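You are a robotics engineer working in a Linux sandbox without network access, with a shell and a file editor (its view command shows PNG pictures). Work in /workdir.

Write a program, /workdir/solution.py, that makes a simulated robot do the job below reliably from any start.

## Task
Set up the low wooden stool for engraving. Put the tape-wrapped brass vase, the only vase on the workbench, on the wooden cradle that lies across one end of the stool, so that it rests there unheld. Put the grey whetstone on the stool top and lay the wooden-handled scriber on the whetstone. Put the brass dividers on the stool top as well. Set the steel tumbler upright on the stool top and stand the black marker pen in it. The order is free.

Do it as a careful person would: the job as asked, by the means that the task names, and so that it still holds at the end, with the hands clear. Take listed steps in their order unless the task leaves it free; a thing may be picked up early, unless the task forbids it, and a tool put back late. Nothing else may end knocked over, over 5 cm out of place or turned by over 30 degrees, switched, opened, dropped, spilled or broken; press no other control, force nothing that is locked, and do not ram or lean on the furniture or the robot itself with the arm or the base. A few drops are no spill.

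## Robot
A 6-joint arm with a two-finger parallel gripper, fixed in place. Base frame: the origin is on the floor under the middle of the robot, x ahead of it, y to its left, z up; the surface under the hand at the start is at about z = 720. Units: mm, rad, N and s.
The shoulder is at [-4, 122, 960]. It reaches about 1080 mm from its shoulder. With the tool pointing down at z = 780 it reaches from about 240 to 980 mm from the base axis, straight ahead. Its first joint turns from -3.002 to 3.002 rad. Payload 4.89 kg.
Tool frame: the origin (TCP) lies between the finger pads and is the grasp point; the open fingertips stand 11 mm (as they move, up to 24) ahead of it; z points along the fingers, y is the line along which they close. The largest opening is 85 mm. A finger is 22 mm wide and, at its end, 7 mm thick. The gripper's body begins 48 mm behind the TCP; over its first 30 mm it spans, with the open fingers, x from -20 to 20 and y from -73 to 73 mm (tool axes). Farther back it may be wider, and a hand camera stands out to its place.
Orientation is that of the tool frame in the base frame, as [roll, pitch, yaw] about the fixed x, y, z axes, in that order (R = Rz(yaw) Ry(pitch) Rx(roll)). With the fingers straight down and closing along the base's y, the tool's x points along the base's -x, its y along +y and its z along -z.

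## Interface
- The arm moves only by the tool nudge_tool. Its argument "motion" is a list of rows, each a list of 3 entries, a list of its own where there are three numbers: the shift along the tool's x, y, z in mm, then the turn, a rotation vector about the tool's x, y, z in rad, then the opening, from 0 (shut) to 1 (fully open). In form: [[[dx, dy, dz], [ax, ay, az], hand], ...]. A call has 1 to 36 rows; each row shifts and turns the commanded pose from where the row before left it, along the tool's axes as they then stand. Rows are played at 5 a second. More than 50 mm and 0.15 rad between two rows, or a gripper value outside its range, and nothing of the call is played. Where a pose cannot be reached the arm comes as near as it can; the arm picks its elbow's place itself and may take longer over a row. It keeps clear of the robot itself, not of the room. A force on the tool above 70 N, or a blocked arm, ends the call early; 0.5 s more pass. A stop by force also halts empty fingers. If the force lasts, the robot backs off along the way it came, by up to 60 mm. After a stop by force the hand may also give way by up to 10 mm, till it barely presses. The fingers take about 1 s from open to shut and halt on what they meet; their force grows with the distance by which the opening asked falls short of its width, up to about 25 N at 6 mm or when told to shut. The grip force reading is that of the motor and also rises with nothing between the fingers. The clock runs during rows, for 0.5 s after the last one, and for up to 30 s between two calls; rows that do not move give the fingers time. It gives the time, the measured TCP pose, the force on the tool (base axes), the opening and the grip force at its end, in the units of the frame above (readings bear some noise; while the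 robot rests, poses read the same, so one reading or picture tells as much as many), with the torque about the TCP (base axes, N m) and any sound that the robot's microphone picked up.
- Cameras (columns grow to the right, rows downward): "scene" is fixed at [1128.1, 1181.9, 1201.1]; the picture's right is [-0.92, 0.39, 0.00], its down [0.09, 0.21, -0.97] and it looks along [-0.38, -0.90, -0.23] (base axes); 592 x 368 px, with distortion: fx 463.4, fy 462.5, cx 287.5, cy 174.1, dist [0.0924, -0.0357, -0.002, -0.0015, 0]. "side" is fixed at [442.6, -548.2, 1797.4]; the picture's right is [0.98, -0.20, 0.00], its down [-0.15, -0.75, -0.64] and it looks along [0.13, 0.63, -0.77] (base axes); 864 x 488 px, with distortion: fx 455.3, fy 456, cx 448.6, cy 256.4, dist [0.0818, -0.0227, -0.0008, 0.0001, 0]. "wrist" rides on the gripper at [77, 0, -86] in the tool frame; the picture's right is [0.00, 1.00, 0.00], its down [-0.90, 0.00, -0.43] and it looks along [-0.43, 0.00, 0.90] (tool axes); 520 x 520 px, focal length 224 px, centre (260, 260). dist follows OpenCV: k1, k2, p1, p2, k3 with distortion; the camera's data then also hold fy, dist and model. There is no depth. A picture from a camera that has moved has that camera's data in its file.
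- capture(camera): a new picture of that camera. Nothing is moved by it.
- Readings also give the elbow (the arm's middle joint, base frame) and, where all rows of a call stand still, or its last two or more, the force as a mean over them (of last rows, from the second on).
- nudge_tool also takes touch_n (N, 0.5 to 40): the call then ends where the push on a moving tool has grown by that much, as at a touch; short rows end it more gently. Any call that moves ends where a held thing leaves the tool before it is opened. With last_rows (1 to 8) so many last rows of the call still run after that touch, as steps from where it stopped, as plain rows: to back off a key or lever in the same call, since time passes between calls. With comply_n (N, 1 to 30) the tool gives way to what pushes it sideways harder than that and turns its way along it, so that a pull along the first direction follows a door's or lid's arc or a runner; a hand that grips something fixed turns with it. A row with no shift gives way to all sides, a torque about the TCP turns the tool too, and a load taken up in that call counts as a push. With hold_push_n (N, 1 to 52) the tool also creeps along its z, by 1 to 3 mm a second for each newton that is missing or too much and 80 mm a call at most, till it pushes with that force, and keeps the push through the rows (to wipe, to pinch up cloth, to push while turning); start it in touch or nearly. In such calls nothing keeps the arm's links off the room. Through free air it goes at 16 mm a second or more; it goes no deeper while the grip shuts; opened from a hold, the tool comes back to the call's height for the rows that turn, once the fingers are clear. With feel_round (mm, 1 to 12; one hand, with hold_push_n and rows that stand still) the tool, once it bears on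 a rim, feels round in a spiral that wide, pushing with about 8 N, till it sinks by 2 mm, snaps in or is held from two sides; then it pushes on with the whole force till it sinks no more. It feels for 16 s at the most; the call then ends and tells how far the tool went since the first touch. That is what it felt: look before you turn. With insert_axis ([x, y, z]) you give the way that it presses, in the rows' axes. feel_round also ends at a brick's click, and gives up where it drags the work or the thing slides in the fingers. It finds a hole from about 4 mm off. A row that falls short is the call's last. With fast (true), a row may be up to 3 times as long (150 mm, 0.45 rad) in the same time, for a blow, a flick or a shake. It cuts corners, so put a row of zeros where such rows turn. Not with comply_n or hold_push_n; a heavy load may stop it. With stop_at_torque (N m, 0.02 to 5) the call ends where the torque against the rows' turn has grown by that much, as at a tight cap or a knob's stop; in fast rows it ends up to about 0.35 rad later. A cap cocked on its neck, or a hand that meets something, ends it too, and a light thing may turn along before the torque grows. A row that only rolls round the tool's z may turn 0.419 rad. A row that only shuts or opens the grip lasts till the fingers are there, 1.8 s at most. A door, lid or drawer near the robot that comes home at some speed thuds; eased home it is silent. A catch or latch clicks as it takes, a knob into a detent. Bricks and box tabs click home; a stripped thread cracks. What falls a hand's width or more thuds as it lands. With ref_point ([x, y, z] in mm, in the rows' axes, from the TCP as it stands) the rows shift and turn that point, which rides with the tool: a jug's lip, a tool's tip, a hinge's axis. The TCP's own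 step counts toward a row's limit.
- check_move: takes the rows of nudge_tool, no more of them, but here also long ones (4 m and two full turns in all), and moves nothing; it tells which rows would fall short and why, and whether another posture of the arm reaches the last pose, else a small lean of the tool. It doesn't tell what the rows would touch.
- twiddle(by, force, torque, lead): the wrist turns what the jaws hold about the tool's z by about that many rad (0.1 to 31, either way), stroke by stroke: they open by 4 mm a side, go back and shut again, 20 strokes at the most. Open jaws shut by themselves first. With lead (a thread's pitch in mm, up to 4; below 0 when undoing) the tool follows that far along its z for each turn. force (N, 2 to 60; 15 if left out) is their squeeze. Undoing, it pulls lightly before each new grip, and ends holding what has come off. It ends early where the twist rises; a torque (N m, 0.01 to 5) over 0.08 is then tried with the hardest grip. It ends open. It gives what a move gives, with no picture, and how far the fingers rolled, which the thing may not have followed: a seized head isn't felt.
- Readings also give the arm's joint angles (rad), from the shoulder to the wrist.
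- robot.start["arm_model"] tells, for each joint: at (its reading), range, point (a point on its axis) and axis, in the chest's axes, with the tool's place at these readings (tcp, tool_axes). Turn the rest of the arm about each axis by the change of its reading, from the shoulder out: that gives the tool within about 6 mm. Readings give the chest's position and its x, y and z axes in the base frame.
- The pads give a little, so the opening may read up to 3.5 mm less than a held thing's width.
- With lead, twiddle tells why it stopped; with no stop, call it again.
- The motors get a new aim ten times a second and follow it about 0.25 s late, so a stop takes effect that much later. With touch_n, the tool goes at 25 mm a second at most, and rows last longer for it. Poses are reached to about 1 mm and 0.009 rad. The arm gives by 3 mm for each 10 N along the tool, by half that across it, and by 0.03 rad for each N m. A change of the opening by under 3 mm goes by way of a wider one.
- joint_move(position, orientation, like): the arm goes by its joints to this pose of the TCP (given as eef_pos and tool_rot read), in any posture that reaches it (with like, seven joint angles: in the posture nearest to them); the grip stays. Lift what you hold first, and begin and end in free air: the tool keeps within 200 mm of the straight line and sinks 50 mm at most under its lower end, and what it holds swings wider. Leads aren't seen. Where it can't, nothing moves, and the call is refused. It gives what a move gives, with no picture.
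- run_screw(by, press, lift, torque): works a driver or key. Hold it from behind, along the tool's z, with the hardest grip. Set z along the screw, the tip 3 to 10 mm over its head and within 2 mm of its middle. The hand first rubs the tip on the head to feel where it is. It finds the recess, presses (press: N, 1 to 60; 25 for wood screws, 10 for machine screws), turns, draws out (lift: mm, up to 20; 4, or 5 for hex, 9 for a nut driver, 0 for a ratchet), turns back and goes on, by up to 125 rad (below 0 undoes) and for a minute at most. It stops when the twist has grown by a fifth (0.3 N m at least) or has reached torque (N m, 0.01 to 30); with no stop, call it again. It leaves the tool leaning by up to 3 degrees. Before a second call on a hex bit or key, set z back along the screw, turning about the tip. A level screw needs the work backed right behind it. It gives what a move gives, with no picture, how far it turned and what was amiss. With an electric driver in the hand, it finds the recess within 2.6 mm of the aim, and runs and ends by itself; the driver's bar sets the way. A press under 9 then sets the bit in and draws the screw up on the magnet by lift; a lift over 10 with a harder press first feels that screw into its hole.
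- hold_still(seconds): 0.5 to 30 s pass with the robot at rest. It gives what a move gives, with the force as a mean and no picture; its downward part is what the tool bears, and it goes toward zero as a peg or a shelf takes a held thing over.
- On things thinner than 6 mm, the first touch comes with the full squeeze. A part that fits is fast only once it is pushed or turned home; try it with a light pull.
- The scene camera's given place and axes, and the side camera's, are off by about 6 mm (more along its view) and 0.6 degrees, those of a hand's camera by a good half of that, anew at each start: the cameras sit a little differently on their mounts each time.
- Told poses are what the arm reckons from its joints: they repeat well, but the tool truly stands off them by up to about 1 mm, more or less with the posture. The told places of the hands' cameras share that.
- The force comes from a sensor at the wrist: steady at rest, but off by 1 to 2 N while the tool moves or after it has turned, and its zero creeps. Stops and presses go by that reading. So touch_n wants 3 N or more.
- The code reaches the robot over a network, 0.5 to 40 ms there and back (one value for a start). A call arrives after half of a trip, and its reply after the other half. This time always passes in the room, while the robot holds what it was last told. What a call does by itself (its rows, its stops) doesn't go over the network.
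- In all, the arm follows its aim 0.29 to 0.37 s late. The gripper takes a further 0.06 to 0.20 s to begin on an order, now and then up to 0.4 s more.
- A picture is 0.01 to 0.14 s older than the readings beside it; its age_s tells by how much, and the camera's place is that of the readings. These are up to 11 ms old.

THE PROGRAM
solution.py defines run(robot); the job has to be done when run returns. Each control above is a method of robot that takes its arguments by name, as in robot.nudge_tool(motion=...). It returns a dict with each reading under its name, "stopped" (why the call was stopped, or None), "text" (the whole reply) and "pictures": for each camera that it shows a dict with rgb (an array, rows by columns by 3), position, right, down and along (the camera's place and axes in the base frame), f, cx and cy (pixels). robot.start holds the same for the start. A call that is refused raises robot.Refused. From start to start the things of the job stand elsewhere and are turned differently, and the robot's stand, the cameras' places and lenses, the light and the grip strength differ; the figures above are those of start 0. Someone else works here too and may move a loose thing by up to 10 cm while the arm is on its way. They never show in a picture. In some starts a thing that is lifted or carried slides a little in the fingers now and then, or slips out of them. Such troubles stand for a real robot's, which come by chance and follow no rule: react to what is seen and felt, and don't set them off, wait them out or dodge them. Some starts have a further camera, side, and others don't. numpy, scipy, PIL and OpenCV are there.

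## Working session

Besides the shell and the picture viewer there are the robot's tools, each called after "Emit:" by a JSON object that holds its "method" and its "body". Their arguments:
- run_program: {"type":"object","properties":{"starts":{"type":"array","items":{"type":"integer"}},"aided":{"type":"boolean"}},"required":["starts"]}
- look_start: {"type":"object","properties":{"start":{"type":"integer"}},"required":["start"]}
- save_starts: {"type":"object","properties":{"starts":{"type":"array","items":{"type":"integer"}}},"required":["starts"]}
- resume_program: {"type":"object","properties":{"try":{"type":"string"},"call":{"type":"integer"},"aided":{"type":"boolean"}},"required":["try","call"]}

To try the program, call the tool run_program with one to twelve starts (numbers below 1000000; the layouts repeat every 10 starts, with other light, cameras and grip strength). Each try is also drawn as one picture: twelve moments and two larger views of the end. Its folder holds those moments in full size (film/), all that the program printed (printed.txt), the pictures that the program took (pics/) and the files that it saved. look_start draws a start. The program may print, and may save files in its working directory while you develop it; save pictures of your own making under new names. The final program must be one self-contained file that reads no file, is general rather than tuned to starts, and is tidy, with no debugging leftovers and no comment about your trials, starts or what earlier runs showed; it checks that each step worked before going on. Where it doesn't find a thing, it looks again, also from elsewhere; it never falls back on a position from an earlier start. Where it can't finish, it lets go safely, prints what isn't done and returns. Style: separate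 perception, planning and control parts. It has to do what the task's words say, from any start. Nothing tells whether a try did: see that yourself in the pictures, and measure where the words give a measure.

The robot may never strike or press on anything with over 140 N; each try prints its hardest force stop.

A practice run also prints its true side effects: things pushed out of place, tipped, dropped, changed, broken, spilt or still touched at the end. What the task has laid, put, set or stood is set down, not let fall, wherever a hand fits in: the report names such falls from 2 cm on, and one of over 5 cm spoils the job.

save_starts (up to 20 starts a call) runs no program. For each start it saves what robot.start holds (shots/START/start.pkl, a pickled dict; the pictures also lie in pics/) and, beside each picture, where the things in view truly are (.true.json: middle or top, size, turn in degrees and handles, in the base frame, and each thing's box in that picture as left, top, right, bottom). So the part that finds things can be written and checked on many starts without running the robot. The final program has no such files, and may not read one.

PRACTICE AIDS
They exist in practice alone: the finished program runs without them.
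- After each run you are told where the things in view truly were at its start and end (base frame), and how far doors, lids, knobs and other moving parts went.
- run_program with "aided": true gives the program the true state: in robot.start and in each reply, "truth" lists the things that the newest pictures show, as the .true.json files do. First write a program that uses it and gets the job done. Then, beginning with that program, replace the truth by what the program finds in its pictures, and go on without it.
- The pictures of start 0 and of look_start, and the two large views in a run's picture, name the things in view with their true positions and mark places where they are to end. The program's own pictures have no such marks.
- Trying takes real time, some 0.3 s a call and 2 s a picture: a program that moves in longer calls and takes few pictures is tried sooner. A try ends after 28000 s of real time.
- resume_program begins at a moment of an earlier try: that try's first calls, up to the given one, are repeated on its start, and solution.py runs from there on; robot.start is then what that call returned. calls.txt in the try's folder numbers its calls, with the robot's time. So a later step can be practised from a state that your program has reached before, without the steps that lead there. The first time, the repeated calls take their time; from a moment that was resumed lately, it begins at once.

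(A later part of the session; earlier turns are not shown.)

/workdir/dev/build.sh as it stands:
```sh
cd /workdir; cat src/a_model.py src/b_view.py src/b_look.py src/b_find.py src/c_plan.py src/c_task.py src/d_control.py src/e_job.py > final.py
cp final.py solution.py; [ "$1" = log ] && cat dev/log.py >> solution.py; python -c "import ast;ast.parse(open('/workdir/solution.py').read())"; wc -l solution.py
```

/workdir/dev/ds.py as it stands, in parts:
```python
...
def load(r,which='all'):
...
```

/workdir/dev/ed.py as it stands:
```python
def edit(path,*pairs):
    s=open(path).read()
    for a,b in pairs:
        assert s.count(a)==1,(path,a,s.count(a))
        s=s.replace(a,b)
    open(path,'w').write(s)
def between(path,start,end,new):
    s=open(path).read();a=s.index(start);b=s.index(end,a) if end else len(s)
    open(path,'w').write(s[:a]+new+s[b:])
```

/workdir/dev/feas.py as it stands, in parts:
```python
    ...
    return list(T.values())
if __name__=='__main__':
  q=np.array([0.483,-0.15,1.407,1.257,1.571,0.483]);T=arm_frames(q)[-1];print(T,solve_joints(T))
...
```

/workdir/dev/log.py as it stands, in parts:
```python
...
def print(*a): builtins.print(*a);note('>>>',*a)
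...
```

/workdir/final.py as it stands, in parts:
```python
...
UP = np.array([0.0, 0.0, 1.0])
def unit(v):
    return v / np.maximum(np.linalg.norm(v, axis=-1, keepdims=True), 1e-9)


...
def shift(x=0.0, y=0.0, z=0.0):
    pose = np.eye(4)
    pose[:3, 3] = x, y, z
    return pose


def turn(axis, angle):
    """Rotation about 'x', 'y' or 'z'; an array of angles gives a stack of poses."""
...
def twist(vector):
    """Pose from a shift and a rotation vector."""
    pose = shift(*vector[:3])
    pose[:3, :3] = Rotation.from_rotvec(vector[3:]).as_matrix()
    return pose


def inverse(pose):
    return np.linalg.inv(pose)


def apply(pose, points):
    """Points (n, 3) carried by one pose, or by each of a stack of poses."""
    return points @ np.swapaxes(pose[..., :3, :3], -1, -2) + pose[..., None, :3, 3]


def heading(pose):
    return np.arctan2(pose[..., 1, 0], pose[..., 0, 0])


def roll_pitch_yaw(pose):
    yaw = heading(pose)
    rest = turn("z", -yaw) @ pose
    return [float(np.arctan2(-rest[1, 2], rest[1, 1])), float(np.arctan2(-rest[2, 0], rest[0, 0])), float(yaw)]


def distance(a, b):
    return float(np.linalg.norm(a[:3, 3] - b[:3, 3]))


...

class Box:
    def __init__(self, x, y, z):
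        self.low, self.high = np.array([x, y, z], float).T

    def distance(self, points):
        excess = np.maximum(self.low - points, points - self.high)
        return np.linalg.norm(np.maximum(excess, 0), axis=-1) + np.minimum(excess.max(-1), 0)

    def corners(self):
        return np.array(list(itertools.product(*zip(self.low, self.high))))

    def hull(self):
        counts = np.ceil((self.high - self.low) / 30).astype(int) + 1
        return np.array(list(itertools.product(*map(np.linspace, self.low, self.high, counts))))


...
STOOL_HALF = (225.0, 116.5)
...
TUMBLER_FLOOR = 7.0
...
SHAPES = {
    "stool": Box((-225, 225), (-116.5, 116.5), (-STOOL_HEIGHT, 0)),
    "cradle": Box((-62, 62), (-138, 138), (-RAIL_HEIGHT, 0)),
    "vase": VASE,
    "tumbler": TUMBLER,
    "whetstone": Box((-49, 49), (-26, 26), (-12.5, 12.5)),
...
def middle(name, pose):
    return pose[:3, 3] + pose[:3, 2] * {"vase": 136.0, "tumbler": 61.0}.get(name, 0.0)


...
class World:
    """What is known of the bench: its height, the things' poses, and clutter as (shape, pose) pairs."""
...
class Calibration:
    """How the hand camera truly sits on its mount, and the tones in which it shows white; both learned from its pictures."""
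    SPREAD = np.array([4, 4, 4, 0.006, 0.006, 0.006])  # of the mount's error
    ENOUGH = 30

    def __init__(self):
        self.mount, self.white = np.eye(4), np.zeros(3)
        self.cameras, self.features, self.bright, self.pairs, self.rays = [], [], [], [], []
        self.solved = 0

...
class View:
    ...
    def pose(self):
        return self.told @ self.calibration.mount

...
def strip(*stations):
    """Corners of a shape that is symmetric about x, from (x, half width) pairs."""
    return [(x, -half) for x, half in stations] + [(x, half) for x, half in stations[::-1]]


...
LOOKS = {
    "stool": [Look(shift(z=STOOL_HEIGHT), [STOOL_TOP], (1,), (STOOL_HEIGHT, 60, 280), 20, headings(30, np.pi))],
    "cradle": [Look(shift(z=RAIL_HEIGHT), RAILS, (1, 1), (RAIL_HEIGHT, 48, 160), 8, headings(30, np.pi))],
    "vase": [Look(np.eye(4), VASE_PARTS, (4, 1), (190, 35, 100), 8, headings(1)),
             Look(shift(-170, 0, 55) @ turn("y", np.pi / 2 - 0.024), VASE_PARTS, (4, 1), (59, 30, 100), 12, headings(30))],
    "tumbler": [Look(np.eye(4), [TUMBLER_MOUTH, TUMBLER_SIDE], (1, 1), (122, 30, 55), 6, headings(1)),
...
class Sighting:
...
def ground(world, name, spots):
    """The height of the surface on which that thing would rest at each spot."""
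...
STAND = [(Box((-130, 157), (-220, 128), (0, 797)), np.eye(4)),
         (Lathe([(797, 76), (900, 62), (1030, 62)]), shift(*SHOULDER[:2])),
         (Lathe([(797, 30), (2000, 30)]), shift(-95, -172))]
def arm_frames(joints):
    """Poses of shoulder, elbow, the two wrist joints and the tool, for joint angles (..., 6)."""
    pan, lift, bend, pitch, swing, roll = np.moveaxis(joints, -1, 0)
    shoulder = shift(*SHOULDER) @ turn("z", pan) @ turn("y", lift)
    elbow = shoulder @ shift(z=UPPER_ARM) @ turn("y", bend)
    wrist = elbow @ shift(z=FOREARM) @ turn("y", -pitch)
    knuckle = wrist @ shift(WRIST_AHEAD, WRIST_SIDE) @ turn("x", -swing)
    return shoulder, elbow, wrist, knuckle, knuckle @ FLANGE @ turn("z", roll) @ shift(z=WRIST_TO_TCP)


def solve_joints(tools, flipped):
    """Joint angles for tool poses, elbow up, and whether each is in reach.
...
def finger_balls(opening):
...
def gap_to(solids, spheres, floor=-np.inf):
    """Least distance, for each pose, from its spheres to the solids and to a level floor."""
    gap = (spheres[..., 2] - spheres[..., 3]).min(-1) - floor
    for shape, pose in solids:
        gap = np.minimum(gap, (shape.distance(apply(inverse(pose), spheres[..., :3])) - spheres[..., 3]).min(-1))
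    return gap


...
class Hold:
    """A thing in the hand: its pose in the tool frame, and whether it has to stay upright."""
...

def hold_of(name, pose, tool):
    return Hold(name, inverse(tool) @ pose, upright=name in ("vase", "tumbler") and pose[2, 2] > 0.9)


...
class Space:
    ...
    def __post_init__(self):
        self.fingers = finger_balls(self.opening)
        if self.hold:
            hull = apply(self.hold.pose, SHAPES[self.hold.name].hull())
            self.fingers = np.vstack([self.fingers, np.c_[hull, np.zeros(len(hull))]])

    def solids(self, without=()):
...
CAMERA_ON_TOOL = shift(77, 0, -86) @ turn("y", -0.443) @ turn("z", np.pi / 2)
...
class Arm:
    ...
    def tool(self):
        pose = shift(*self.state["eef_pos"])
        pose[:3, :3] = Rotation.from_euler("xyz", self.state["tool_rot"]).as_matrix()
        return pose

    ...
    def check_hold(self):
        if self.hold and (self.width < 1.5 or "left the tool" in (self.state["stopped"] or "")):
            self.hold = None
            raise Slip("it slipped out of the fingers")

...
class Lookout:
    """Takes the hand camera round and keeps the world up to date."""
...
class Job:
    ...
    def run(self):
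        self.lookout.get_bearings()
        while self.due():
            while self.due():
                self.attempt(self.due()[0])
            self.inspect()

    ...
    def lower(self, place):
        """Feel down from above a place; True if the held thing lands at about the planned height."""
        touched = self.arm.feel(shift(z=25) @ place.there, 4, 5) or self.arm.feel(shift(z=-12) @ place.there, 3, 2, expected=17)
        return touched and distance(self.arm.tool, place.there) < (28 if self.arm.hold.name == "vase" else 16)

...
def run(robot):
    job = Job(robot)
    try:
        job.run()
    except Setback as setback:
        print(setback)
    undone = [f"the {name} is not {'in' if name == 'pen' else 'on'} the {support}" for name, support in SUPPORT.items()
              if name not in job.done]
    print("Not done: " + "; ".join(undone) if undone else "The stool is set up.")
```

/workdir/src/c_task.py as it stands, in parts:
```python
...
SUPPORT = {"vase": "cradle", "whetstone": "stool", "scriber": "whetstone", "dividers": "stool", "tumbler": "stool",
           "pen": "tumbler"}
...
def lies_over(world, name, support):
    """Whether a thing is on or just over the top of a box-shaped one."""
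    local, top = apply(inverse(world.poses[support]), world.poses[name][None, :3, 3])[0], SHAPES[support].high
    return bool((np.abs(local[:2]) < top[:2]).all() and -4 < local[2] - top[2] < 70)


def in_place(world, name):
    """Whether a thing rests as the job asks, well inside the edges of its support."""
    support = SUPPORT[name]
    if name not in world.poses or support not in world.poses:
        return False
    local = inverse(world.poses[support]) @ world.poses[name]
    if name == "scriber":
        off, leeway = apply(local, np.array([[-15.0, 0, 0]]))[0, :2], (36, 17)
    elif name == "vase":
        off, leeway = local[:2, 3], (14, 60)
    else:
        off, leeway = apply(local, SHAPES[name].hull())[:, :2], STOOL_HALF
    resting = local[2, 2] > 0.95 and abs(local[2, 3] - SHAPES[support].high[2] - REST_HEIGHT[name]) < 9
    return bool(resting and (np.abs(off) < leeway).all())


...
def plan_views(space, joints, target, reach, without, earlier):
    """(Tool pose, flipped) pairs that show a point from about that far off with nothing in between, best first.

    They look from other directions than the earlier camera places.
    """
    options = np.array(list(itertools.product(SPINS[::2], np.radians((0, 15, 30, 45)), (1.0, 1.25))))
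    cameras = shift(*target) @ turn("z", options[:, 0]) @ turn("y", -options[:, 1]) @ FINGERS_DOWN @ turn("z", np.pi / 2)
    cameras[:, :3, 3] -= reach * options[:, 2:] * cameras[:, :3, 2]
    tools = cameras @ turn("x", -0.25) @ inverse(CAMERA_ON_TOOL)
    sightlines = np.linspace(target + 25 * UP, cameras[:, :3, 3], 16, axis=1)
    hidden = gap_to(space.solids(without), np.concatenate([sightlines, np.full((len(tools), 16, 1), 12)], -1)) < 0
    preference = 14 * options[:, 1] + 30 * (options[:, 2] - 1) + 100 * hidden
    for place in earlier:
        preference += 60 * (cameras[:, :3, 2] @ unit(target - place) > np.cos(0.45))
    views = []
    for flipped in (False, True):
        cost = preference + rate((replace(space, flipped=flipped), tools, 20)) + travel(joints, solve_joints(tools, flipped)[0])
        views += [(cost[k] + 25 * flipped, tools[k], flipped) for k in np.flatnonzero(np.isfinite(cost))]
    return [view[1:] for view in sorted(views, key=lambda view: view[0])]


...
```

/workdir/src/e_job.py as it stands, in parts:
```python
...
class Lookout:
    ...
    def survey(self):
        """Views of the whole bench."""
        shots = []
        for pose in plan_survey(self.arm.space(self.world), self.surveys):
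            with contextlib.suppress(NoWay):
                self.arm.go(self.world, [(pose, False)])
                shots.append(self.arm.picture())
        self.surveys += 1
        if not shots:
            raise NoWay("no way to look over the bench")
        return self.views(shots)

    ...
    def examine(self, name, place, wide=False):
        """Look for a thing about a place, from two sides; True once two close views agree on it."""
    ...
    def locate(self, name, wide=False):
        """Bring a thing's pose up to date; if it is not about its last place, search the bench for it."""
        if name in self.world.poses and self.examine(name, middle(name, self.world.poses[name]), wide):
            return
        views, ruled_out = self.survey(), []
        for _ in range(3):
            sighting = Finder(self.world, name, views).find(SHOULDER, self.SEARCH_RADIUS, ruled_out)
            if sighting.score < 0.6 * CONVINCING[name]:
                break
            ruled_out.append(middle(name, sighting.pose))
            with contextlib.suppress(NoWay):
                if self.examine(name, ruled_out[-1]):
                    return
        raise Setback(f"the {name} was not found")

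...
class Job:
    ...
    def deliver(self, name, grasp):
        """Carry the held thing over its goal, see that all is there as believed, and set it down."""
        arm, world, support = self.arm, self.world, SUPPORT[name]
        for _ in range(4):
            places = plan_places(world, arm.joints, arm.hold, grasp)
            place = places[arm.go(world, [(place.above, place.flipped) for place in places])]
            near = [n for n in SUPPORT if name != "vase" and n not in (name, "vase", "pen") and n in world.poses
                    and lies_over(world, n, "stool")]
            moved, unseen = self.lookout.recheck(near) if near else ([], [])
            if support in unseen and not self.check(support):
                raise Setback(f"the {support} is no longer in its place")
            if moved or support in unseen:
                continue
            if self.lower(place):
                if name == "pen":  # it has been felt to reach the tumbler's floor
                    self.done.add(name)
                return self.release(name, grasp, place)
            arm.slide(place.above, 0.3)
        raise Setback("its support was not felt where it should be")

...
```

View /workdir/start0/pics/000_side.png

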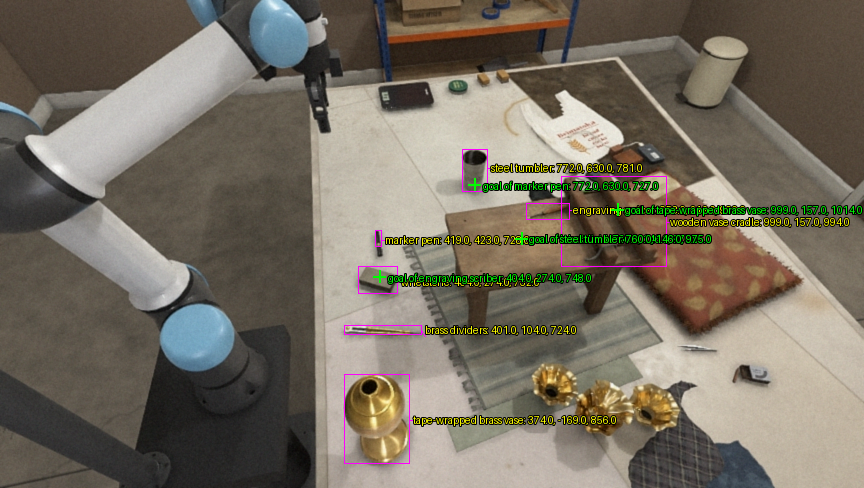

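```bash
cd /workdir && ls runs | tail -30; ls runs/019_start28; cat runs/019_start28/out.txt | head -40
```

```text
009_start4
010_start4
011_start0
011_start1
012_start1
012_start7
013_start7
014_start0
014_start1
014_start2
014_start7
015_start15
015_start3
015_start6
015_start8
016_start10
016_start12
016_start14
016_start9
017_start20
018_start20
018_start25
019_start21
019_start22
019_start23
019_start24
019_start26
019_start27
019_start28
019_start29
calls.txt
film
film.png
log2.pkl
out.txt
pics
printed.txt
solution.py
    find stool pic10 n11 r1050 score 0.54 [827.  242.8 975. ] up 1.0 err [ 1.  -3.2  0. ] tilt None 4s
    find cradle pic10 n11 r230 score 0.61 [ 978.1  251.8 1013. ] up 1.0 err [ 0.1 -3.2  0. ] tilt 0 8s
    find vase pic10 n11 r1050 score 0.45 [452.6   8.9 856. ] up 1.0 err [ 0.6 -2.1  0. ] tilt 0 45s
    find tumbler pic10 n11 r1050 score 0.52 [455.2 684.5 781. ] up 1.0 err [ 0.2 -2.5  0. ] tilt 0 43s
    find whetstone pic10 n11 r1050 score 0.62 [380.5 259.4 732.5] up 1.0 err [ 0.5 -1.6  0.5] tilt 0 28s
    find scriber pic10 n11 r1050 score 0.39 [855.9 310.9 981. ] up 1.0 err [ 2.9 -1.1  1. ] tilt 2 36s
    find dividers pic10 n11 r1050 score 0.46 [269.  220.2 724. ] up 1.0 err [-1.  -0.8  0. ] tilt 0 69s
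    find pen pic10 n11 r1050 score 0.54 [418.8 517.  727.5] up 1.0 err [-0.2 -6.  -0.5] tilt 89 26s
== vase try 1 t28 real 308
    go 0 [ 876.6  249.2 1194.1] z [ 0.6 -0.  -0.8]  t62 26s
    find cradle pic12 n2 r210 score 0.62 [ 979.6  253.  1013. ] up 1.0 err [ 1.6 -2.   0. ] tilt 0 5s
    find vase pic14 n2 r231 score 0.41 [452.2  10.5 856. ] up 1.0 err [ 0.2 -0.5  0. ] tilt 0 2s
    go 0 [498.3 -45.1 812.3] z [-0.6  0.8 -0. ]  t81 10s
    track vase pic15 n1 near 0.39 far 0.38 [451.7  11.  861. ] up 1.0 err [-0.3  0.   5. ] tilt 0
    grasp cost 0 open 66 z [-0.6  0.8 -0. ] q [-0.6  1.   1.4  0.8  1.3  0. ] 12s
    feel False off [-0.5  0.3  0.1] F [0.4, -0.5, -1.7] w 66.3
    grip 0 -> 32.7 at [436.6  28.9 792.6]
    go 0 [1001.4  264.7 1144.9] z [ 0.9  0.5 -0. ] flip t100 18s
    feel False off [ 0.4 -0.4  0. ] F [0.0, 1.2, -4.4] w 27.6
    feel True off [-0.2 -0.3 18.4] F [-0.3, -0.3, -4.4] w 27.6
    grip 66 -> 66.3 at [1000.3  264.7 1091.9]
    go raised no clear way for the arm [ 917.3  218.2 1111.4] w 66.3
>>> vase: no clear way for the arm
    feel False off [-0.2 -0.1  0.4] F [-0.2, -0.1, -0.5] w 85.2
== vase try 2 t112 real 414
    go 0 [ 885.4  220.2 1198.5] z [ 0.5  0.2 -0.8]  t121 9s
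      !! truth moved vase [452.  11. 856.] [ 988.  253. 1149.] tilt 0
    find cradle pic17 n2 r210 score 0.41 [ 976.2  253.9 1015.5] up 1.0 err [-1.8 -1.1  2.5] tilt 0 1s
    go raised no clear way for the arm [ 885.6  287.2 1195.6] w 85.2
>>> vase: no clear way for the arm
    feel False off [-0.1 -0.1  0.4] F [0.4, 0.1, 0.8] w 85.2
== vase try 3 t128 real 434
    find cradle pic19 n2 r210 score 0.42 [ 976.7  253.8 1015.5] up 1.0 err [-1.3 -1.2  2.5] tilt 0 2s
    go raised no clear way for the arm [ 882.3  219.9 1198.7] w 85.2
>>> vase: no clear way for the arm
    feel False off [-0.2  0.1  1.1] F [-0.3, -0.5, -0.7] w 85.2
== vase try 4 t137 real 447
    find cradle pic21 n2 r210 score 0.41 [ 976.7  253.8 1015.5] up 1.0 err [-1.3 -1.2  2.5] tilt 0 2s
    go raised no clear way for the arm [ 882.3  287.9 1199.5] w 85.2
>>> vase: no clear way for the arm
```

```bash
cd /workdir && cat > dev/e1.py <<'EOF'
import sys;sys.path.insert(0,'dev')
from ed import *
edit('src/c_task.py',("np.radians((0, 15, 30, 45)), (1.0, 1.25))))","np.radians(range(0, 80, 15)), (1.0, 1.25))))"))
edit('src/e_job.py',
("""        if name in self.world.poses and self.examine(name, middle(name, self.world.poses[name]), wide):
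            return
""","""        with contextlib.suppress(NoWay):
            if name in self.world.poses and self.examine(name, middle(name, self.world.poses[name]), wide):
                return
"""),
("""            near = [n for n in SUPPORT if name != "vase" and n not in (name, "vase", "pen") and n in world.poses
                    and lies_over(world, n, "stool")]
""","""            near = loose_about_goal(world, name)
"""))
edit('src/c_task.py',("def in_place(world, name):",'''def loose_about_goal(world, name):
    """The loose things whose places matter when this one is set down."""
    if SUPPORT[name] != "stool":
        return [SUPPORT[name]] if SUPPORT[name] in SUPPORT else []
    return [n for n in world.poses if n in SUPPORT and n not in (name, "vase", "pen") and lies_over(world, n, "stool")]


def in_place(world, name):'''))
EOF
python dev/e1.py; grep -n "angle_between\|roll_pitch_yaw\|levelled" src/*.py; ls shots | head -30; python - <<'EOF'
import json,glob
for s in range(10):
    f=glob.glob(f'/workdir/shots/{s}/pics/*scene.true.json') or glob.glob(f'/workdir/shots/{s+10}/pics/*scene.true.json')
    T={}
    for g in glob.glob(f'/workdir/shots/{s}/pics/*.true.json')+glob.glob(f'/workdir/shots/{s+10}/pics/*.true.json'):
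        d=json.load(open(g))
        for t in (d if isinstance(d,list) else d.get('things',d)):
            T.setdefault(t['name'],t)
    print(s,' | '.join(f"{n.split()[-1]} {[round(v) for v in t.get('centre',t.get('top'))]} {t.get('yaw')}" for n,t in sorted(T.items())))
EOF
```

```text
src/a_model.py:66:def roll_pitch_yaw(pose):
src/a_model.py:76:def angle_between(a, b):
src/a_model.py:80:def levelled(poses, up):
src/d_control.py:90:            self.state = self.robot.joint_move(position=goal[:3, 3].tolist(), orientation=roll_pitch_yaw(goal),
0
1
10
11
12
13
14
15
16
17
18
19
2
3
4
6
7
8
9
0 dividers [401, 104, 724] -16.0 | scriber [853, 212, 980] -170.0 | pen [419, 423, 728] -180.0 | tumbler [772, 630, 781] -57.0 | top [760, 146, 975] 90.0 | vase [374, -169, 856] -136.0 | whetstone [404, 274, 732] 59.0 | cradle [999, 157, 994] 90.0
1 dividers [276, 237, 724] 3.0 | scriber [803, 262, 980] -170.0 | pen [369, 473, 728] -180.0 | tumbler [543, 864, 781] -93.0 | top [710, 196, 975] 90.0 | vase [417, 120, 856] -22.0 | whetstone [402, 364, 732] -94.0 | cradle [949, 207, 994] 90.0
2 dividers [413, 232, 726] 100.0 | scriber [666, 541, 980] -125.0 | pen [209, 383, 728] -135.0 | tumbler [80, 709, 781] 118.0 | top [646, 428, 975] 135.0 | vase [377, 13, 856] 61.0 | whetstone [110, 445, 732] 95.0 | cradle [807, 606, 994] 135.0
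3 dividers [237, 221, 724] -78.0 | scriber [803, 262, 980] -170.0 | pen [369, 473, 728] -180.0 | tumbler [664, 624, 781] -161.0 | top [710, 196, 975] 90.0 | vase [346, -24, 856] -97.0 | whetstone [264, 512, 732] -140.0 | cradle [949, 207, 994] 90.0
4 dividers [366, 127, 724] -18.0 | scriber [853, 262, 980] -170.0 | pen [419, 473, 728] -180.0 | tumbler [705, 586, 781] -157.0 | top [760, 196, 975] 90.0 | vase [459, -156, 856] 114.0 | whetstone [340, 458, 732] 103.0 | cradle [999, 208, 994] 90.0
5 dividers [394, 281, 724] 87.0 | scriber [803, 262, 980] -170.0 | pen [369, 473, 728] 180.0 | tumbler [596, 648, 781] 0.0 | top [710, 196, 975] 90.0 | vase [270, 268, 856] 148.0 | whetstone [384, 594, 732] -95.0 | cradle [949, 207, 994] 90.0
6 dividers [416, -349, 724] -76.0 | scriber [853, -88, 980] -170.0 | pen [419, 123, 728] -180.0 | tumbler [674, 450, 781] 94.0 | top [760, -154, 975] 90.0 | vase [438, -137, 856] 174.0 | whetstone [442, -5, 732] -41.0 | cradle [999, -142, 994] 90.0
7 dividers [289, 210, 724] -171.0 | scriber [803, 262, 980] -170.0 | pen [369, 473, 728] -180.0 | tumbler [615, 662, 781] -149.0 | top [710, 196, 975] 90.0 | vase [315, 84, 856] 90.0 | whetstone [337, 325, 732] 65.0 | cradle [949, 207, 994] 90.0
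8 dividers [269, 222, 724] 115.0 | scriber [853, 312, 980] -170.0 | pen [419, 523, 728] -180.0 | tumbler [455, 687, 781] 38.0 | top [760, 246, 975] 90.0 | vase [452, 11, 856] 45.0 | whetstone [380, 261, 732] -166.0 | cradle [999, 258, 994] 90.0
9 dividers [233, 391, 724] -67.0 | scriber [803, 262, 980] -170.0 | pen [369, 473, 728] -180.0 | tumbler [437, 792, 781] -123.0 | top [710, 196, 975] 90.0 | vase [344, -118, 856] 64.0 | whetstone [269, 232, 732] 97.0 | cradle [949, 208, 994] 90.0
```

```bash
cd /workdir && for d in runs/018_* runs/019_*; do echo $d; grep "truth moved vase\|find cradle pic1[12]" $d/out.txt; grep -A3 "grasp cost" $d/out.txt | head -1;  sed -n '/== vase try 1/,/== whet/p' $d/out.txt | grep "feel True\|grip 0\| go 0 .*z.*flip\|feel False" | cut -c1-110; done 2>&1 | head -90
```

```text
runs/018_start20
    find cradle pic12 n2 r210 score 0.57 [ 978.9  152.7 1013. ] up 1.0 err [ 0.9 -3.3  0. ] tilt 0 1s
    grasp cost 0 open 66 z [-0.9  0.5 -0. ] q [-0.7  1.   1.3  0.7  1.8  0. ] 11s
    feel False off [-0.6 -0.4 -0.3] F [0.8, 0.0, 0.7] w 66.5
    grip 0 -> 33.2 at [ 353.7 -156.6  792. ]
    go 0 [1001.2  164.  1144.6] z [0.9 0.5 0. ] flip t104 24s
    feel False off [ 0.2 -0.2  0.9] F [0.6, 0.4, -5.5] w 28.5
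    feel True off [ 0.7 -0.6 17.4] F [-0.7, -0.1, -3.4] w 28.5
runs/018_start25
    find cradle pic12 n2 r210 score 0.57 [ 929.2  202.5 1013. ] up 1.0 err [ 1.2 -2.5  0. ] tilt 0 2s
    grasp cost 0 open 66 z [-0.6  0.8  0. ] q [-0.3  0.7  2.1  1.3  1.  -0. ] 13s
    feel False off [ 0.7 -1.  -0.3] F [-1.1, -0.1, -0.7] w 66.3
    grip 0 -> 32.4 at [256.  285.4 793.2]
    go 0 [ 947.4  218.4 1145.8] z [ 0.8  0.6 -0. ] flip t105 22s
    feel False off [ 0.2 -0.2  0.1] F [0.2, 0.5, -5.5] w 26.5
    feel True off [-0.7 -0.2 17.3] F [-0.3, -0.1, -3.5] w 26.5
runs/019_start21
    find cradle pic12 n2 r210 score 0.63 [ 928.2  204.3 1013. ] up 1.0 err [ 0.2 -0.7  0. ] tilt 0 1s
    grasp cost 0 open 66 z [-0.3  0.9  0. ] q [-0.6  0.8  1.9  1.1  1.  -0. ] 13s
    feel False off [-0.3  0.2 -0.6] F [-0.4, -0.1, 0.9] w 66.5
    grip 0 -> 33.2 at [408.7 141.6 791.5]
    go 0 [ 945.8  219.7 1145.1] z [0.8 0.6 0. ] flip t100 17s
    feel False off [ 0.5 -0.2 -0.2] F [0.0, 0.8, -4.5] w 26.8
    feel True off [ 0.4 -0.5 18.9] F [-0.6, -0.1, -4.0] w 26.8
runs/019_start22
    find cradle pic12 n2 r210 score 0.62 [ 790.1  591.5 1015.5] up 1.0 err [-3.4  1.7  2.5] tilt 0 5s
    grasp cost 0 open 66 z [-1.  -0.2  0. ] q [-0.1  1.   1.4  0.8  1.9 -0. ] 12s
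    feel False off [ 0.2 -0.2 -0.2] F [-0.6, -0.1, -1.1] w 66.4
    grip 0 -> 33.9 at [354.    9.5 791.9]
    go 0 [ 806.6  607.5 1144.8] z [ 0.7  0.7 -0. ] flip t105 19s
    feel False off [-0.5 -0.   1.4] F [0.6, -0.1, -5.5] w 26.4
    feel True off [-0.2  0.5 16.8] F [0.1, 0.6, -4.2] w 26.4
runs/019_start23
    find cradle pic12 n2 r210 score 0.51 [ 929.9  204.1 1013. ] up 1.0 err [ 1.9 -1.9  0. ] tilt 0 6s
    grasp cost 0 open 66 z [-0.8  0.6  0. ] q [-0.6  0.9  1.6  0.9  1.5  0. ] 15s
    feel False off [-1.3  0.4  0.4] F [0.0, 0.2, -0.1] w 66.3
    grip 0 -> 30.7 at [327.3  -8.3 795. ]
    go 0 [ 949.4  219.6 1145.7] z [ 0.8  0.6 -0. ] flip t102 15s
    feel False off [ 0.6 -0.8  0.6] F [0.1, 0.3, -5.0] w 38.0
    feel True off [ 0.1 -1.1 36.2] F [-0.7, 0.0, -5.0] w 37.2
runs/019_start24
    find cradle pic12 n2 r210 score 0.62 [ 978.5  203.1 1015.5] up 1.0 err [ 0.5 -2.9  2.5] tilt 0 1s
    grasp cost 0 open 66 z [-0.9  0.5  0. ] q [-0.6  1.2  0.9  0.5  1.7  0. ] 13s
    feel False off [ 0.7 -0.5 -1.2] F [0.2, 0.0, -1.1] w 66.4
    grip 0 -> 33.2 at [ 439.4 -144.   792.1]
    go 0 [ 999.8  215.6 1147.4] z [ 0.9  0.5 -0. ] flip t102 18s
    feel False off [-0.  -0.2  0.4] F [-0.6, 0.2, -4.7] w 28.3
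    feel True off [-0.6 -0.6 15. ] F [0.3, 0.0, -5.2] w 28.3
runs/019_start26
    find cradle pic12 n2 r210 score 0.63 [ 975.5 -144.6 1018. ] up 1.0 err [-2.5 -0.6  5. ] tilt 0 1s
    grasp cost 0 open 66 z [-0.5  0.9 -0. ] q [-0.9  1.   1.2  0.7  1.4  0. ] 21s
    feel False off [-0.5 -0.5  0.8] F [0.1, 0.1, 0.0] w 66.5
    grip 0 -> 31.9 at [ 425.8 -117.4  793.2]
    go 0 [ 999.4 -139.9 1148.5] z [ 1.   0.2 -0. ] flip t108 18s
    feel False off [-0.1  0.2  0.5] F [0.3, -0.1, -4.5] w 35.2
    feel True off [-0.6  0.5 23.6] F [-0.1, 0.0, -3.8] w 32.4
runs/019_start27
    find cradle pic12 n2 r210 score 0.62 [ 929.   205.2 1013. ] up 1.0 err [1.  0.2 0. ] tilt 0 2s
    grasp cost 0 open 66 z [-0.6  0.8 -0. ] q [-0.6  0.8  1.9  1.1  1.3  0. ] 22s
    feel False off [-0.6 -0.4  0.6] F [0.2, -0.4, 0.2] w 66.6
    grip 0 -> 32.6 at [299.9 101.5 792.7]
    go 0 [ 946.4  220.3 1144.2] z [ 0.8  0.6 -0. ] flip t107 12s
    feel False off [-0.   0.   0.5] F [0.5, 0.2, -4.8] w 27.5
    feel True off [-0.2 -0.2 17. ] F [0.6, 0.2, -2.7] w 27.5
runs/019_start28
    find cradle pic12 n2 r210 score 0.62 [ 979.6  253.  1013. ] up 1.0 err [ 1.6 -2.   0. ] tilt 0 5s
      !! truth moved vase [452.  11. 856.] [ 988.  253. 1149.] tilt 0
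    grasp cost 0 open 66 z [-0.6  0.8 -0. ] q [-0.6  1.   1.4  0.8  1.3  0. ] 12s
    feel False off [-0.5  0.3  0.1] F [0.4, -0.5, -1.7] w 66.3
    grip 0 -> 32.7 at [436.6  28.9 792.6]
    go 0 [1001.4  264.7 1144.9] z [ 0.9  0.5 -0. ] flip t100 18s
    feel False off [ 0.4 -0.4  0. ] F [0.0, 1.2, -4.4] w 27.6
    feel True off [-0.2 -0.3 18.4] F [-0.3, -0.3, -4.4] w 27.6
    feel False off [-0.2 -0.1  0.4] F [-0.2, -0.1, -0.5] w 85.2
    feel False off [-0.1 -0.1  0.4] F [0.4, 0.1, 0.8] w 85.2
    feel False off [-0.2  0.1  1.1] F [-0.3, -0.5, -0.7] w 85.2
    feel False off [0. 0. 0.] F [-0.2, 0.1, -0.1] w 85.2
    feel False off [-0.2  0.   0.1] F [0.0, -0.3, 0.2] w 85.2
runs/019_start29
    find cradle pic12 n2 r210 score 0.62 [ 927.7  201.6 1013. ] up 1.0 err [-0.3 -4.4  0. ] tilt 0 4s
    grasp cost 0 open 66 z [-0.8  0.6  0. ] q [-0.8  0.9  1.5  0.9  1.6  0. ] 13s
    feel False off [ 0.5 -1.1 -0.6] F [0.2, -0.3, -0.2] w 66.5
    grip 0 -> 32.9 at [ 325.1 -104.2  792.6]
    go 0 [ 947.1  216.9 1145.6] z [ 0.8  0.6 -0. ] flip t102 18s
    feel False off [-0.6  0.5 -0.5] F [-0.1, 0.3, -5.1] w 26.9
    feel True off [-0.4  0.3 18.6] F [0.0, 0.0, -3.8] w 26.9
```

```bash
cd /workdir && sed -n '/== vase try 1/,/== whet/p' runs/019_start23/out.txt | cut -c1-130; for d in runs/018_* runs/019_*; do echo -n "$d "; sed -n '/== vase try 1/,/== whet/p' $d/out.txt | grep "find cradle\|find vase" | sed -n '1p;$p' | awk '{printf "%s ", $0}' | sed 's/  */ /g; s/find //g; s/pic[0-9]* n2 r[0-9]* //g'; echo; done
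```

```text
== vase try 1 t28 real 292
    go 0 [ 829.6  209.  1195.8] z [ 0.6  0.  -0.8]  t62 26s
    find cradle pic12 n2 r210 score 0.51 [ 929.9  204.1 1013. ] up 1.0 err [ 1.9 -1.9  0. ] tilt 0 6s
    find vase pic14 n2 r231 score 0.40 [346.2 -23.5 858.5] up 1.0 err [0.2 0.5 2.5] tilt 0 7s
    go 0 [401.5 -69.8 814.5] z [-0.8  0.6  0. ]  t82 10s
    track vase pic15 n1 near 0.42 far 0.42 [345.1 -22.4 856. ] up 1.0 err [-0.9  1.6  0. ] tilt 0
    grasp cost 0 open 66 z [-0.8  0.6  0. ] q [-0.6  0.9  1.6  0.9  1.5  0. ] 15s
    feel False off [-1.3  0.4  0.4] F [0.0, 0.2, -0.1] w 66.3
    grip 0 -> 30.7 at [327.3  -8.3 795. ]
    go 0 [ 949.4  219.6 1145.7] z [ 0.8  0.6 -0. ] flip t102 15s
    feel False off [ 0.6 -0.8  0.6] F [0.1, 0.3, -5.0] w 38.0
    feel True off [ 0.1 -1.1 36.2] F [-0.7, 0.0, -5.0] w 37.2
    grip 66 -> 66.0 at [ 947.3  219.7 1110.6]
    go 0 [ 816.3  164.5 1353.3] z [ 0.5  0.2 -0.8]  t118 9s
    find vase pic17 n2 r231 score 0.50 [ 927.2  200.8 1149. ] up 1.0 err [ 2.2 -0.2  0. ] tilt 0 3s
== whetstone try 1 t121 real 419
runs/018_start20  cradle score 0.57 [ 978.9 152.7 1013. ] up 1.0 err [ 0.9 -3.3 0. ] tilt 0 1s vase score 0.45 [ 982. 154.7 1149. ] up 1.0 err [1. 0.7 0. ] tilt 0 3s 
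runs/018_start25  cradle score 0.57 [ 929.2 202.5 1013. ] up 1.0 err [ 1.2 -2.5 0. ] tilt 0 2s vase score 0.50 [ 928.5 203.8 1149. ] up 1.0 err [0.5 0.8 0. ] tilt 0 2s 
runs/019_start21  cradle score 0.63 [ 928.2 204.3 1013. ] up 1.0 err [ 0.2 -0.7 0. ] tilt 0 1s vase score 0.52 [ 929.8 203.9 1149. ] up 1.0 err [ 0.8 -0.1 0. ] tilt 0 4s 
runs/019_start22  cradle score 0.62 [ 790.1 591.5 1015.5] up 1.0 err [-3.4 1.7 2.5] tilt 0 5s vase score 0.49 [ 785.7 590.6 1151.5] up 1.0 err [-3.3 -0.4 2.5] tilt 0 3s 
runs/019_start23  cradle score 0.51 [ 929.9 204.1 1013. ] up 1.0 err [ 1.9 -1.9 0. ] tilt 0 6s vase score 0.50 [ 927.2 200.8 1149. ] up 1.0 err [ 2.2 -0.2 0. ] tilt 0 3s 
runs/019_start24  cradle score 0.62 [ 978.5 203.1 1015.5] up 1.0 err [ 0.5 -2.9 2.5] tilt 0 1s vase score 0.48 [ 979.9 202. 1151.5] up 1.0 err [-1.1 -1. 2.5] tilt 0 3s 
runs/019_start26  cradle score 0.63 [ 975.5 -144.6 1018. ] up 1.0 err [-2.5 -0.6 5. ] tilt 0 1s vase score 0.41 [ 972.6 -143.2 1154. ] up 1.0 err [-1.4 -0.2 5. ] tilt 0 4s 
runs/019_start27  cradle score 0.62 [ 929. 205.2 1013. ] up 1.0 err [1. 0.2 0. ] tilt 0 2s vase score 0.50 [ 929. 206.6 1149. ] up 1.0 err [0. 0.6 0. ] tilt 0 3s 
runs/019_start28  cradle score 0.62 [ 979.6 253. 1013. ] up 1.0 err [ 1.6 -2. 0. ] tilt 0 5s cradle score 0.41 [ 978.7 253.8 1013. ] up 1.0 err [ 0.7 -1.2 0. ] tilt 0 2s 
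runs/019_start29  cradle score 0.62 [ 927.7 201.6 1013. ] up 1.0 err [-0.3 -4.4 0. ] tilt 0 4s vase score 0.50 [ 927.7 200.5 1149. ] up 1.0 err [ 0.7 -0.5 0. ] tilt 0 3s 
```

```bash
cd /workdir && cat > dev/e2.py <<'EOF'
import sys;sys.path.insert(0,'dev')
from ed import *
between('src/a_model.py','def angle_between','class Box:','')
edit('src/c_plan.py',
("""            hull = apply(self.hold.pose, SHAPES[self.hold.name].hull())
            self.fingers = np.vstack([self.fingers, np.c_[hull, np.zeros(len(hull))]])
""","""            hull = SHAPES[self.hold.name].hull()
            if self.hold.upright:
                hull = np.r_[hull, hull[hull[:, 2] == 0] - SAG[self.hold.name] * UP]
            self.fingers = np.vstack([self.fingers, np.c_[apply(self.hold.pose, hull), np.zeros(len(hull))]])
"""),
("""def hold_of(name, pose, tool):
    return Hold(name, inverse(tool) @ pose, upright=name in ("vase", "tumbler") and pose[2, 2] > 0.9)
""","""SAG = {"vase": 26.0, "tumbler": 10.0}  # how far a standing thing may sink in the fingers until it is seated


def hold_of(name, pose, tool):
    return Hold(name, inverse(tool) @ pose, upright=name in SAG and pose[2, 2] > 0.9)
"""))
edit('src/e_job.py',("""< (28 if self.arm.hold.name == "vase" else 16)""","""< 16 + SAG.get(self.arm.hold.name, 0)"""))
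EOF
python dev/e2.py; bash dev/build.sh log; cat > dev/fake.py <<'EOF'
"""Kinematic dry runs on random layouts, with perfect perception, slips and moved things."""
import sys,time,traceback,builtins
exec(open(sys.argv[1]).read())
np.set_printoptions(precision=0,suppress=True,linewidth=200)
VERB=len(sys.argv)>4
def rest(name,x,y,yaw,world,k=0):
    look=LOOKS[name][k];z=ground(world,name,np.array([[x,y,0.0]]))[0]
    return shift(x,y,z)@turn('z',yaw)@look.rest
def free(world,name,P,m):
    h=apply(P,SHAPES[name].hull());sp=np.c_[h,np.zeros(len(h))][None]
    lv=h[:,2].min()
    oth=[(SHAPES[n],p) for n,p in world.poses.items() if n!=name and not(n=='stool' and lv>900)]+world.clutter+STAND[:1]
    if lv>900 and not (np.abs(apply(inverse(world.poses['stool']),middle(name,P)[None])[0,:2])<np.array(STOOL_HALF)-15).all(): return False
    return gap_to(oth,sp)[0]>m
def layout(rng):
    w=World();a=rng.choice([0,0,0,0,np.pi/4,-np.pi/4,np.pi/8]);F=turn('z',a)@shift(rng.choice([776,826]),rng.choice([-154,-54,46,146,196,246]) if not a else rng.choice([-150,-50,50]),975)
    w.poses['stool']=F;w.poses['cradle']=F@shift(152,9,38)
    w.poses['scriber']=rest('scriber',*(F@shift(27,66))[:2,3],a+np.radians(-170),w)
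    w.poses['pen']=rest('pen',*(F@shift(-407,277))[:2,3],a+np.pi,w)
    for p in((-90,-400),(-10,-450),(70,-470)): w.clutter.append((Box((-60,60),(-60,60),(0,110)),F@shift(*p,-255)))
    for n,xr,yr in(('vase',(-520,-360),(-370,90)),('whetstone',(-530,-370),(20,400)),('dividers',(-560,-370),(-200,200)),('tumbler',(-380,-40),(370,680))):
        for _ in range(999):
            x,y=(F@shift(rng.uniform(*xr),rng.uniform(*yr)))[:2,3];P=rest(n,x,y,rng.uniform(-3.14,3.14),w)
            if free(w,n,P,45 if n!='vase' else 60) and 310<np.hypot(x,y)<1030: w.poses[n]=P;break
        else: return layout(rng)
    return w
class Fake:
    class Refused(Exception): pass
    def __init__(s,seed):
        s.rng=np.random.default_rng(seed);s.w=layout(s.rng);s.q=np.array([0.483,-0.15,1.407,1.257,1.571,0.483]);s.T=arm_frames(s.q)[-1]
        s.width=85.;s.held=None;s.want=None;s.t=0;s.notes=[];s.start=s.state()
        s.slip=s.rng.choice(['tumbler','tumbler','tumbler','pen','dividers','scriber','whetstone','vase','none']);s.slip_at=s.rng.integers(6,45)
        s.mover=s.rng.choice(['tumbler','pen','dividers','scriber','whetstone','vase','none'])
    def state(s,stopped=None):
        return {'eef_pos':s.T[:3,3].tolist(),'tool_rot':roll_pitch_yaw(s.T),'width':s.width,'joint angles':np.insert(s.q,2,0).tolist(),'stopped':stopped,'t':s.t}
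    def capture(s,camera):
        C=s.T@CAMERA_ON_TOOL;return {'pictures':{'wrist':{'position':C[:3,3],'C':C}}}
    def joint_move(s,position,orientation,like):
        s.q=np.delete(like,2);s.T=arm_frames(s.q)[-1];s.t+=3;return s.state()
    def scatter(s,n,c,r,k):
        for i in range(999):
            d=s.rng.normal(0,r+i/5,2);P=rest(n,c[0]+d[0],c[1]+d[1],s.rng.uniform(-3.14,3.14),s.w,k)
            if free(s.w,n,P,3): s.w.poses[n]=P;return P
    def nudge_tool(s,motion,touch_n=None):
        assert 1<=len(motion)<=36
        for d,r,h in motion:
            assert np.linalg.norm(d)<=50 and np.linalg.norm(r)<=0.15,(d,r)
            T=s.T@twist(np.r_[d,r]);s.t+=0.2;q,ok=solve_joints(T,s.q[4]<0)
            if not ok: s.notes.append('UNREACH')
            if touch_n and T[2,3]<s.T[2,3]-0.3:
                if s.held:
                    n=s.held.name;P=T@s.held.pose;pts=apply(P,SHAPES[n].hull());lo=pts[pts[:,2].argmin()]
                    g=ground(s.w,n,middle(n,P)[None])[0]+(TUMBLER_FLOOR-2 if n=='pen' and abs(P[2,0])>.7 else 0)
                else:
                    pts=apply(T,finger_balls(s.width)[:,:3]);lo=pts[pts[:,2].argmin()]-4.5*UP;g=ground(s.w,'scriber',lo[None])[0] if s.want and s.want[1].grounded else 0
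                if lo[2]<g-1: return s.state('touch')
            s.T,s.q=T,q
            if h==0 and not s.held and s.width>0 and s.want:
                n,g=s.want;s.want=None
                if distance(s.w.poses[n]@g.tool,T)<16: s.held=hold_of(n,s.w.poses.pop(n),T);s.width=g.width;s.rows=0
                else: s.width=0
            elif h>0:
                s.width=85*h
                if s.held:
                    n=s.held.name;P=T@s.held.pose;s.held=None
                    if n=='pen' and abs(P[2,0])>.7: s.pen_in=True
                    else:
                        look=max(LOOKS[n],key=lambda l:l.rest[2,:3]@P[2,:3]);S=P@inverse(look.rest)
                        s.w.poses[n]=rest(n,S[0,3],S[1,3],heading(S),s.w,[l is look for l in LOOKS[n]].index(True))
                        if abs(s.w.poses[n][2,3]-P[2,3])>12: s.notes.append(f'FALL {n}')
            if s.held:
                s.rows+=1
                if s.slip==s.held.name and s.rows==s.slip_at:
                    n=s.slip;s.slip=None;c=middle(n,T@s.held.pose);s.held=None;s.width=0
                    k={'tumbler':s.rng.choice([0,1,1,1,1,1,1,2]),'vase':s.rng.choice([0,1]),'whetstone':s.rng.choice([0,0,0,1])}.get(n,0)
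                    P=s.scatter(n,c,60 if n in('tumbler','pen') else 25,k);s.notes.append(f'slip {n} k{k} at {middle(n,P)} h{np.degrees(heading(P@inverse(LOOKS[n][k].rest))):.0f}');return s.state('left the tool')
        return s.state()
class Finder:
    def __init__(s,world,name,views): s.name,s.views=name,views
    def seen(s):
        if s.name not in R.w.poses: return 0
        m=middle(s.name,R.w.poses[s.name]);n=0
        for p,_ in s.views:
            l=apply(inverse(p['C']),m[None])[0];line=np.linspace(m+15*UP,p['C'][:3,3],30)
            n+=bool(l[2]>0 and abs(l[0])<1.1*l[2] and -1.1*l[2]<l[1]<.7*l[2] and (s.name=='stool' or gap_to([(SHAPES[k],P) for k,P in R.w.poses.items() if k!=s.name],np.c_[line,np.zeros(30)][None])[0]>0))
        return n
    def find(s,c,r,out=()):
        if s.seen() and np.hypot(*(middle(s.name,R.w.poses[s.name])-c)[:2])<r: return Sighting(.6,R.w.poses[s.name].copy())
        return Sighting()
    def track(s): return R.w.poses[s.name].copy() if s.seen() else None
Lookout.views=lambda s,shots:shots
other_brassware=lambda w,v:list(R.w.clutter)
_take=Job.take
def take(s,n,g): R.want=(n,g);return _take(s,n,g)
Job.take=take
_pg=plan_grasp
def plan_grasp(w,a,f,n,failed):
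    r=_pg(w,a,f,n,failed)
    if r[0].cost>50: R.notes.append(f'{n} grasp cost {r[0].cost:.0f}')
    if R.mover==n:
        R.mover=None;old=R.w.poses[n]
        for _ in range(99):
            d=R.rng.uniform(40,100)*unit(R.rng.normal(size=2));P=shift(*d)@old
            if free(R.w,n,P,15) and ground(R.w,n,P[None,:3,3])==ground(R.w,n,old[None,:3,3]): R.w.poses[n]=P;R.notes.append(f'moved {n} {middle(n,P)}');break
    return r
def print(*a): R.notes.append(' '.join(map(str,a)))
if __name__=='__main__':
  for seed in (range(int(sys.argv[2]),int(sys.argv[3])) if ',' not in sys.argv[2] else map(int,sys.argv[2].strip(',').split(','))):
    R=Fake(seed);t=time.time()
    if VERB: builtins.print({n:(middle(n,p),round(np.degrees(heading(p)))) for n,p in R.w.poses.items()})
    try: run(R)
    except Exception: R.notes.append(traceback.format_exc()[-600:])
    N=[n for n,_ in itertools.groupby(R.notes)]
    builtins.print(seed,'OK ' if N[-1].startswith('The stool') else 'FAIL',f'{time.time()-t:.0f}s t{R.t:.0f}',' | '.join(N[:-1] if N[-1].startswith('The stool') else N),flush=True)
EOF
export OMP_NUM_THREADS=1 OPENBLAS_NUM_THREADS=1; cp final.py /tmp/f0.py; (timeout 500 python dev/fake.py /tmp/f0.py 0 2 & timeout 500 python dev/fake.py /tmp/f0.py 2 4; wait)
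```

```text
1671 solution.py
0 FAIL 29s t459 vase: the vase was not found | vase grasp cost 60 | moved tumbler [ 696. -131.  781.] | slip tumbler k1 at [ 651. -187.  756.] h67 | tumbler: it slipped out of the fingers | pen: no way to take the pen | last look: the whetstone was not found | whetstone: the whetstone was not found | Not done: the whetstone is not on the stool; the pen is not in the tumbler
2 FAIL 40s t484 vase: the vase was not found | vase grasp cost 140 | moved tumbler [707. -34. 781.] | slip tumbler k1 at [ 724. -252.  756.] h34 | tumbler: it slipped out of the fingers | pen: no way to take the pen | last look: the whetstone was not found | whetstone: the whetstone was not found | Not done: the whetstone is not on the stool; the pen is not in the tumbler
1 FAIL 21s t372 moved scriber [832. 214. 981.] | last look: the whetstone was not found | whetstone: the whetstone was not found | Not done: the whetstone is not on the stool
3 FAIL 19s t387 slip tumbler k1 at [ 597. -470.  756.] h-66 | tumbler: it slipped out of the fingers | tumbler: no way to take the tumbler | last look: the whetstone was not found | whetstone: the whetstone was not found | Not done: the whetstone is not on the stool; the tumbler is not on the stool; the pen is not in the tumbler
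```

```bash
cd /workdir && sed -i 's/for k,P in R.w.poses.items() if k!=s.name\],np.c_\[line/for k,P in R.w.poses.items() if k!=s.name and k in("stool","vase","tumbler") and s.name!="cradle"],np.c_[line/' dev/fake.py && export OMP_NUM_THREADS=1 OPENBLAS_NUM_THREADS=1; (timeout 550 python dev/fake.py /tmp/f0.py 0 12 > /tmp/fa.txt & timeout 550 python dev/fake.py /tmp/f0.py 12 24 > /tmp/fb.txt; wait); cat /tmp/fa.txt /tmp/fb.txt | cut -c1-330
```

```text
0 FAIL 28s t295 vase: the vase was not found | vase grasp cost 60 | moved tumbler [ 696. -131.  781.] | slip tumbler k1 at [ 651. -187.  756.] h67 | tumbler: it slipped out of the fingers | pen: no way to take the pen | Not done: the pen is not in the tumbler
1 OK  15s t244 moved scriber [832. 214. 981.]
2 FAIL 54s t315 vase: the vase was not found | vase grasp cost 140 | moved tumbler [707. -34. 781.] | slip tumbler k1 at [ 724. -252.  756.] h34 | tumbler: it slipped out of the fingers | pen: no way to take the pen | Not done: the pen is not in the tumbler
3 FAIL 21s t218 slip tumbler k1 at [ 597. -470.  756.] h-66 | tumbler: it slipped out of the fingers | tumbler: no way to take the tumbler | Not done: the tumbler is not on the stool; the pen is not in the tumbler
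4 OK  51s t254 moved dividers [ 167. -326.  724.] | slip dividers k0 at [ 301. -455.  724.] h149 | dividers: it slipped out of the fingers
5 FAIL 17s t246 slip vase k1 at [519. 244. 778.] h137 | vase: it slipped out of the fingers | vase: no way to take the vase | moved scriber [659. 436. 981.] | pen: no way to take the pen | Not done: the vase is not on the cradle; the pen is not in the tumbler
6 FAIL 19s t250 moved vase [341. -13. 856.] | slip pen k0 at [700. 359. 728.] h55 | pen: it slipped out of the fingers | pen: no way to take the pen | Not done: the pen is not in the tumbler
7 OK  20s t240 moved scriber [747. 344. 981.]
8 FAIL 30s t243 pen: no way to take the pen | Not done: the pen is not in the tumbler
9 OK  25s t261 slip tumbler k1 at [ 816.  305. 1011.] h-135 | tumbler: it slipped out of the fingers | moved pen [326. 483. 728.]
10 FAIL 56s t266 vase grasp cost 70 | slip tumbler k1 at [687.  34. 756.] h-60 | tumbler: it slipped out of the fingers | pen: no way to take the pen | Not done: the pen is not in the tumbler
11 OK  19s t258 slip dividers k0 at [677. 134. 979.] h-25 | dividers: it slipped out of the fingers
12 OK  14s t242 
13 OK  25s t280 slip vase k1 at [461.  85. 778.] h18 | vase: it slipped out of the fingers | moved pen [298. 388. 728.]
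14 OK  25s t258 moved pen [472. 354. 728.] | slip pen k0 at [405. 353. 728.] h152 | pen: it slipped out of the fingers
15 OK  29s t256 slip vase k1 at [517.  12. 778.] h-12 | vase: it slipped out of the fingers | vase grasp cost 60 | moved pen [282. 553. 728.]
16 OK  28s t266 moved tumbler [613. 707. 781.] | slip pen k0 at [381. 591. 728.] h-84 | pen: it slipped out of the fingers
17 FAIL 51s t234 vase grasp cost 70 | slip tumbler k1 at [ 621. -346.  756.] h57 | tumbler: it slipped out of the fingers | pen: no way to take the pen | Not done: the pen is not in the tumbler
18 FAIL 30s t230 slip whetstone k1 at [330.  44. 746.] h-57 | whetstone: it slipped out of the fingers | whetstone: no way to take the whetstone | pen: no way to take the pen | Not done: the whetstone is not on the stool; the scriber is not on the whetstone; the pen is not in the tumbler
19 OK  14s t246 moved scriber [564. 493. 981.]
20 FAIL 24s t246 moved whetstone [267.  70. 732.] | slip dividers k0 at [ 503. -127.  724.] h-19 | dividers: it slipped out of the fingers | pen: no way to take the pen | Not done: the pen is not in the tumbler
21 OK  21s t239 moved scriber [777.  37. 981.]
22 FAIL 37s t217 moved dividers [288. -98. 724.] | slip tumbler k2 at [834. -14. 781.] h33 | tumbler: it slipped out of the fingers | tumbler: no way to take the tumbler | Not done: the tumbler is not on the stool; the pen is not in the tumbler
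23 FAIL 24s t255 moved whetstone [509. 133. 732.] | slip scriber k0 at [739.  87. 981.] h65 | scriber: it slipped out of the fingers | scriber: no way to take the scriber | Not done: the scriber is not on the whetstone
```

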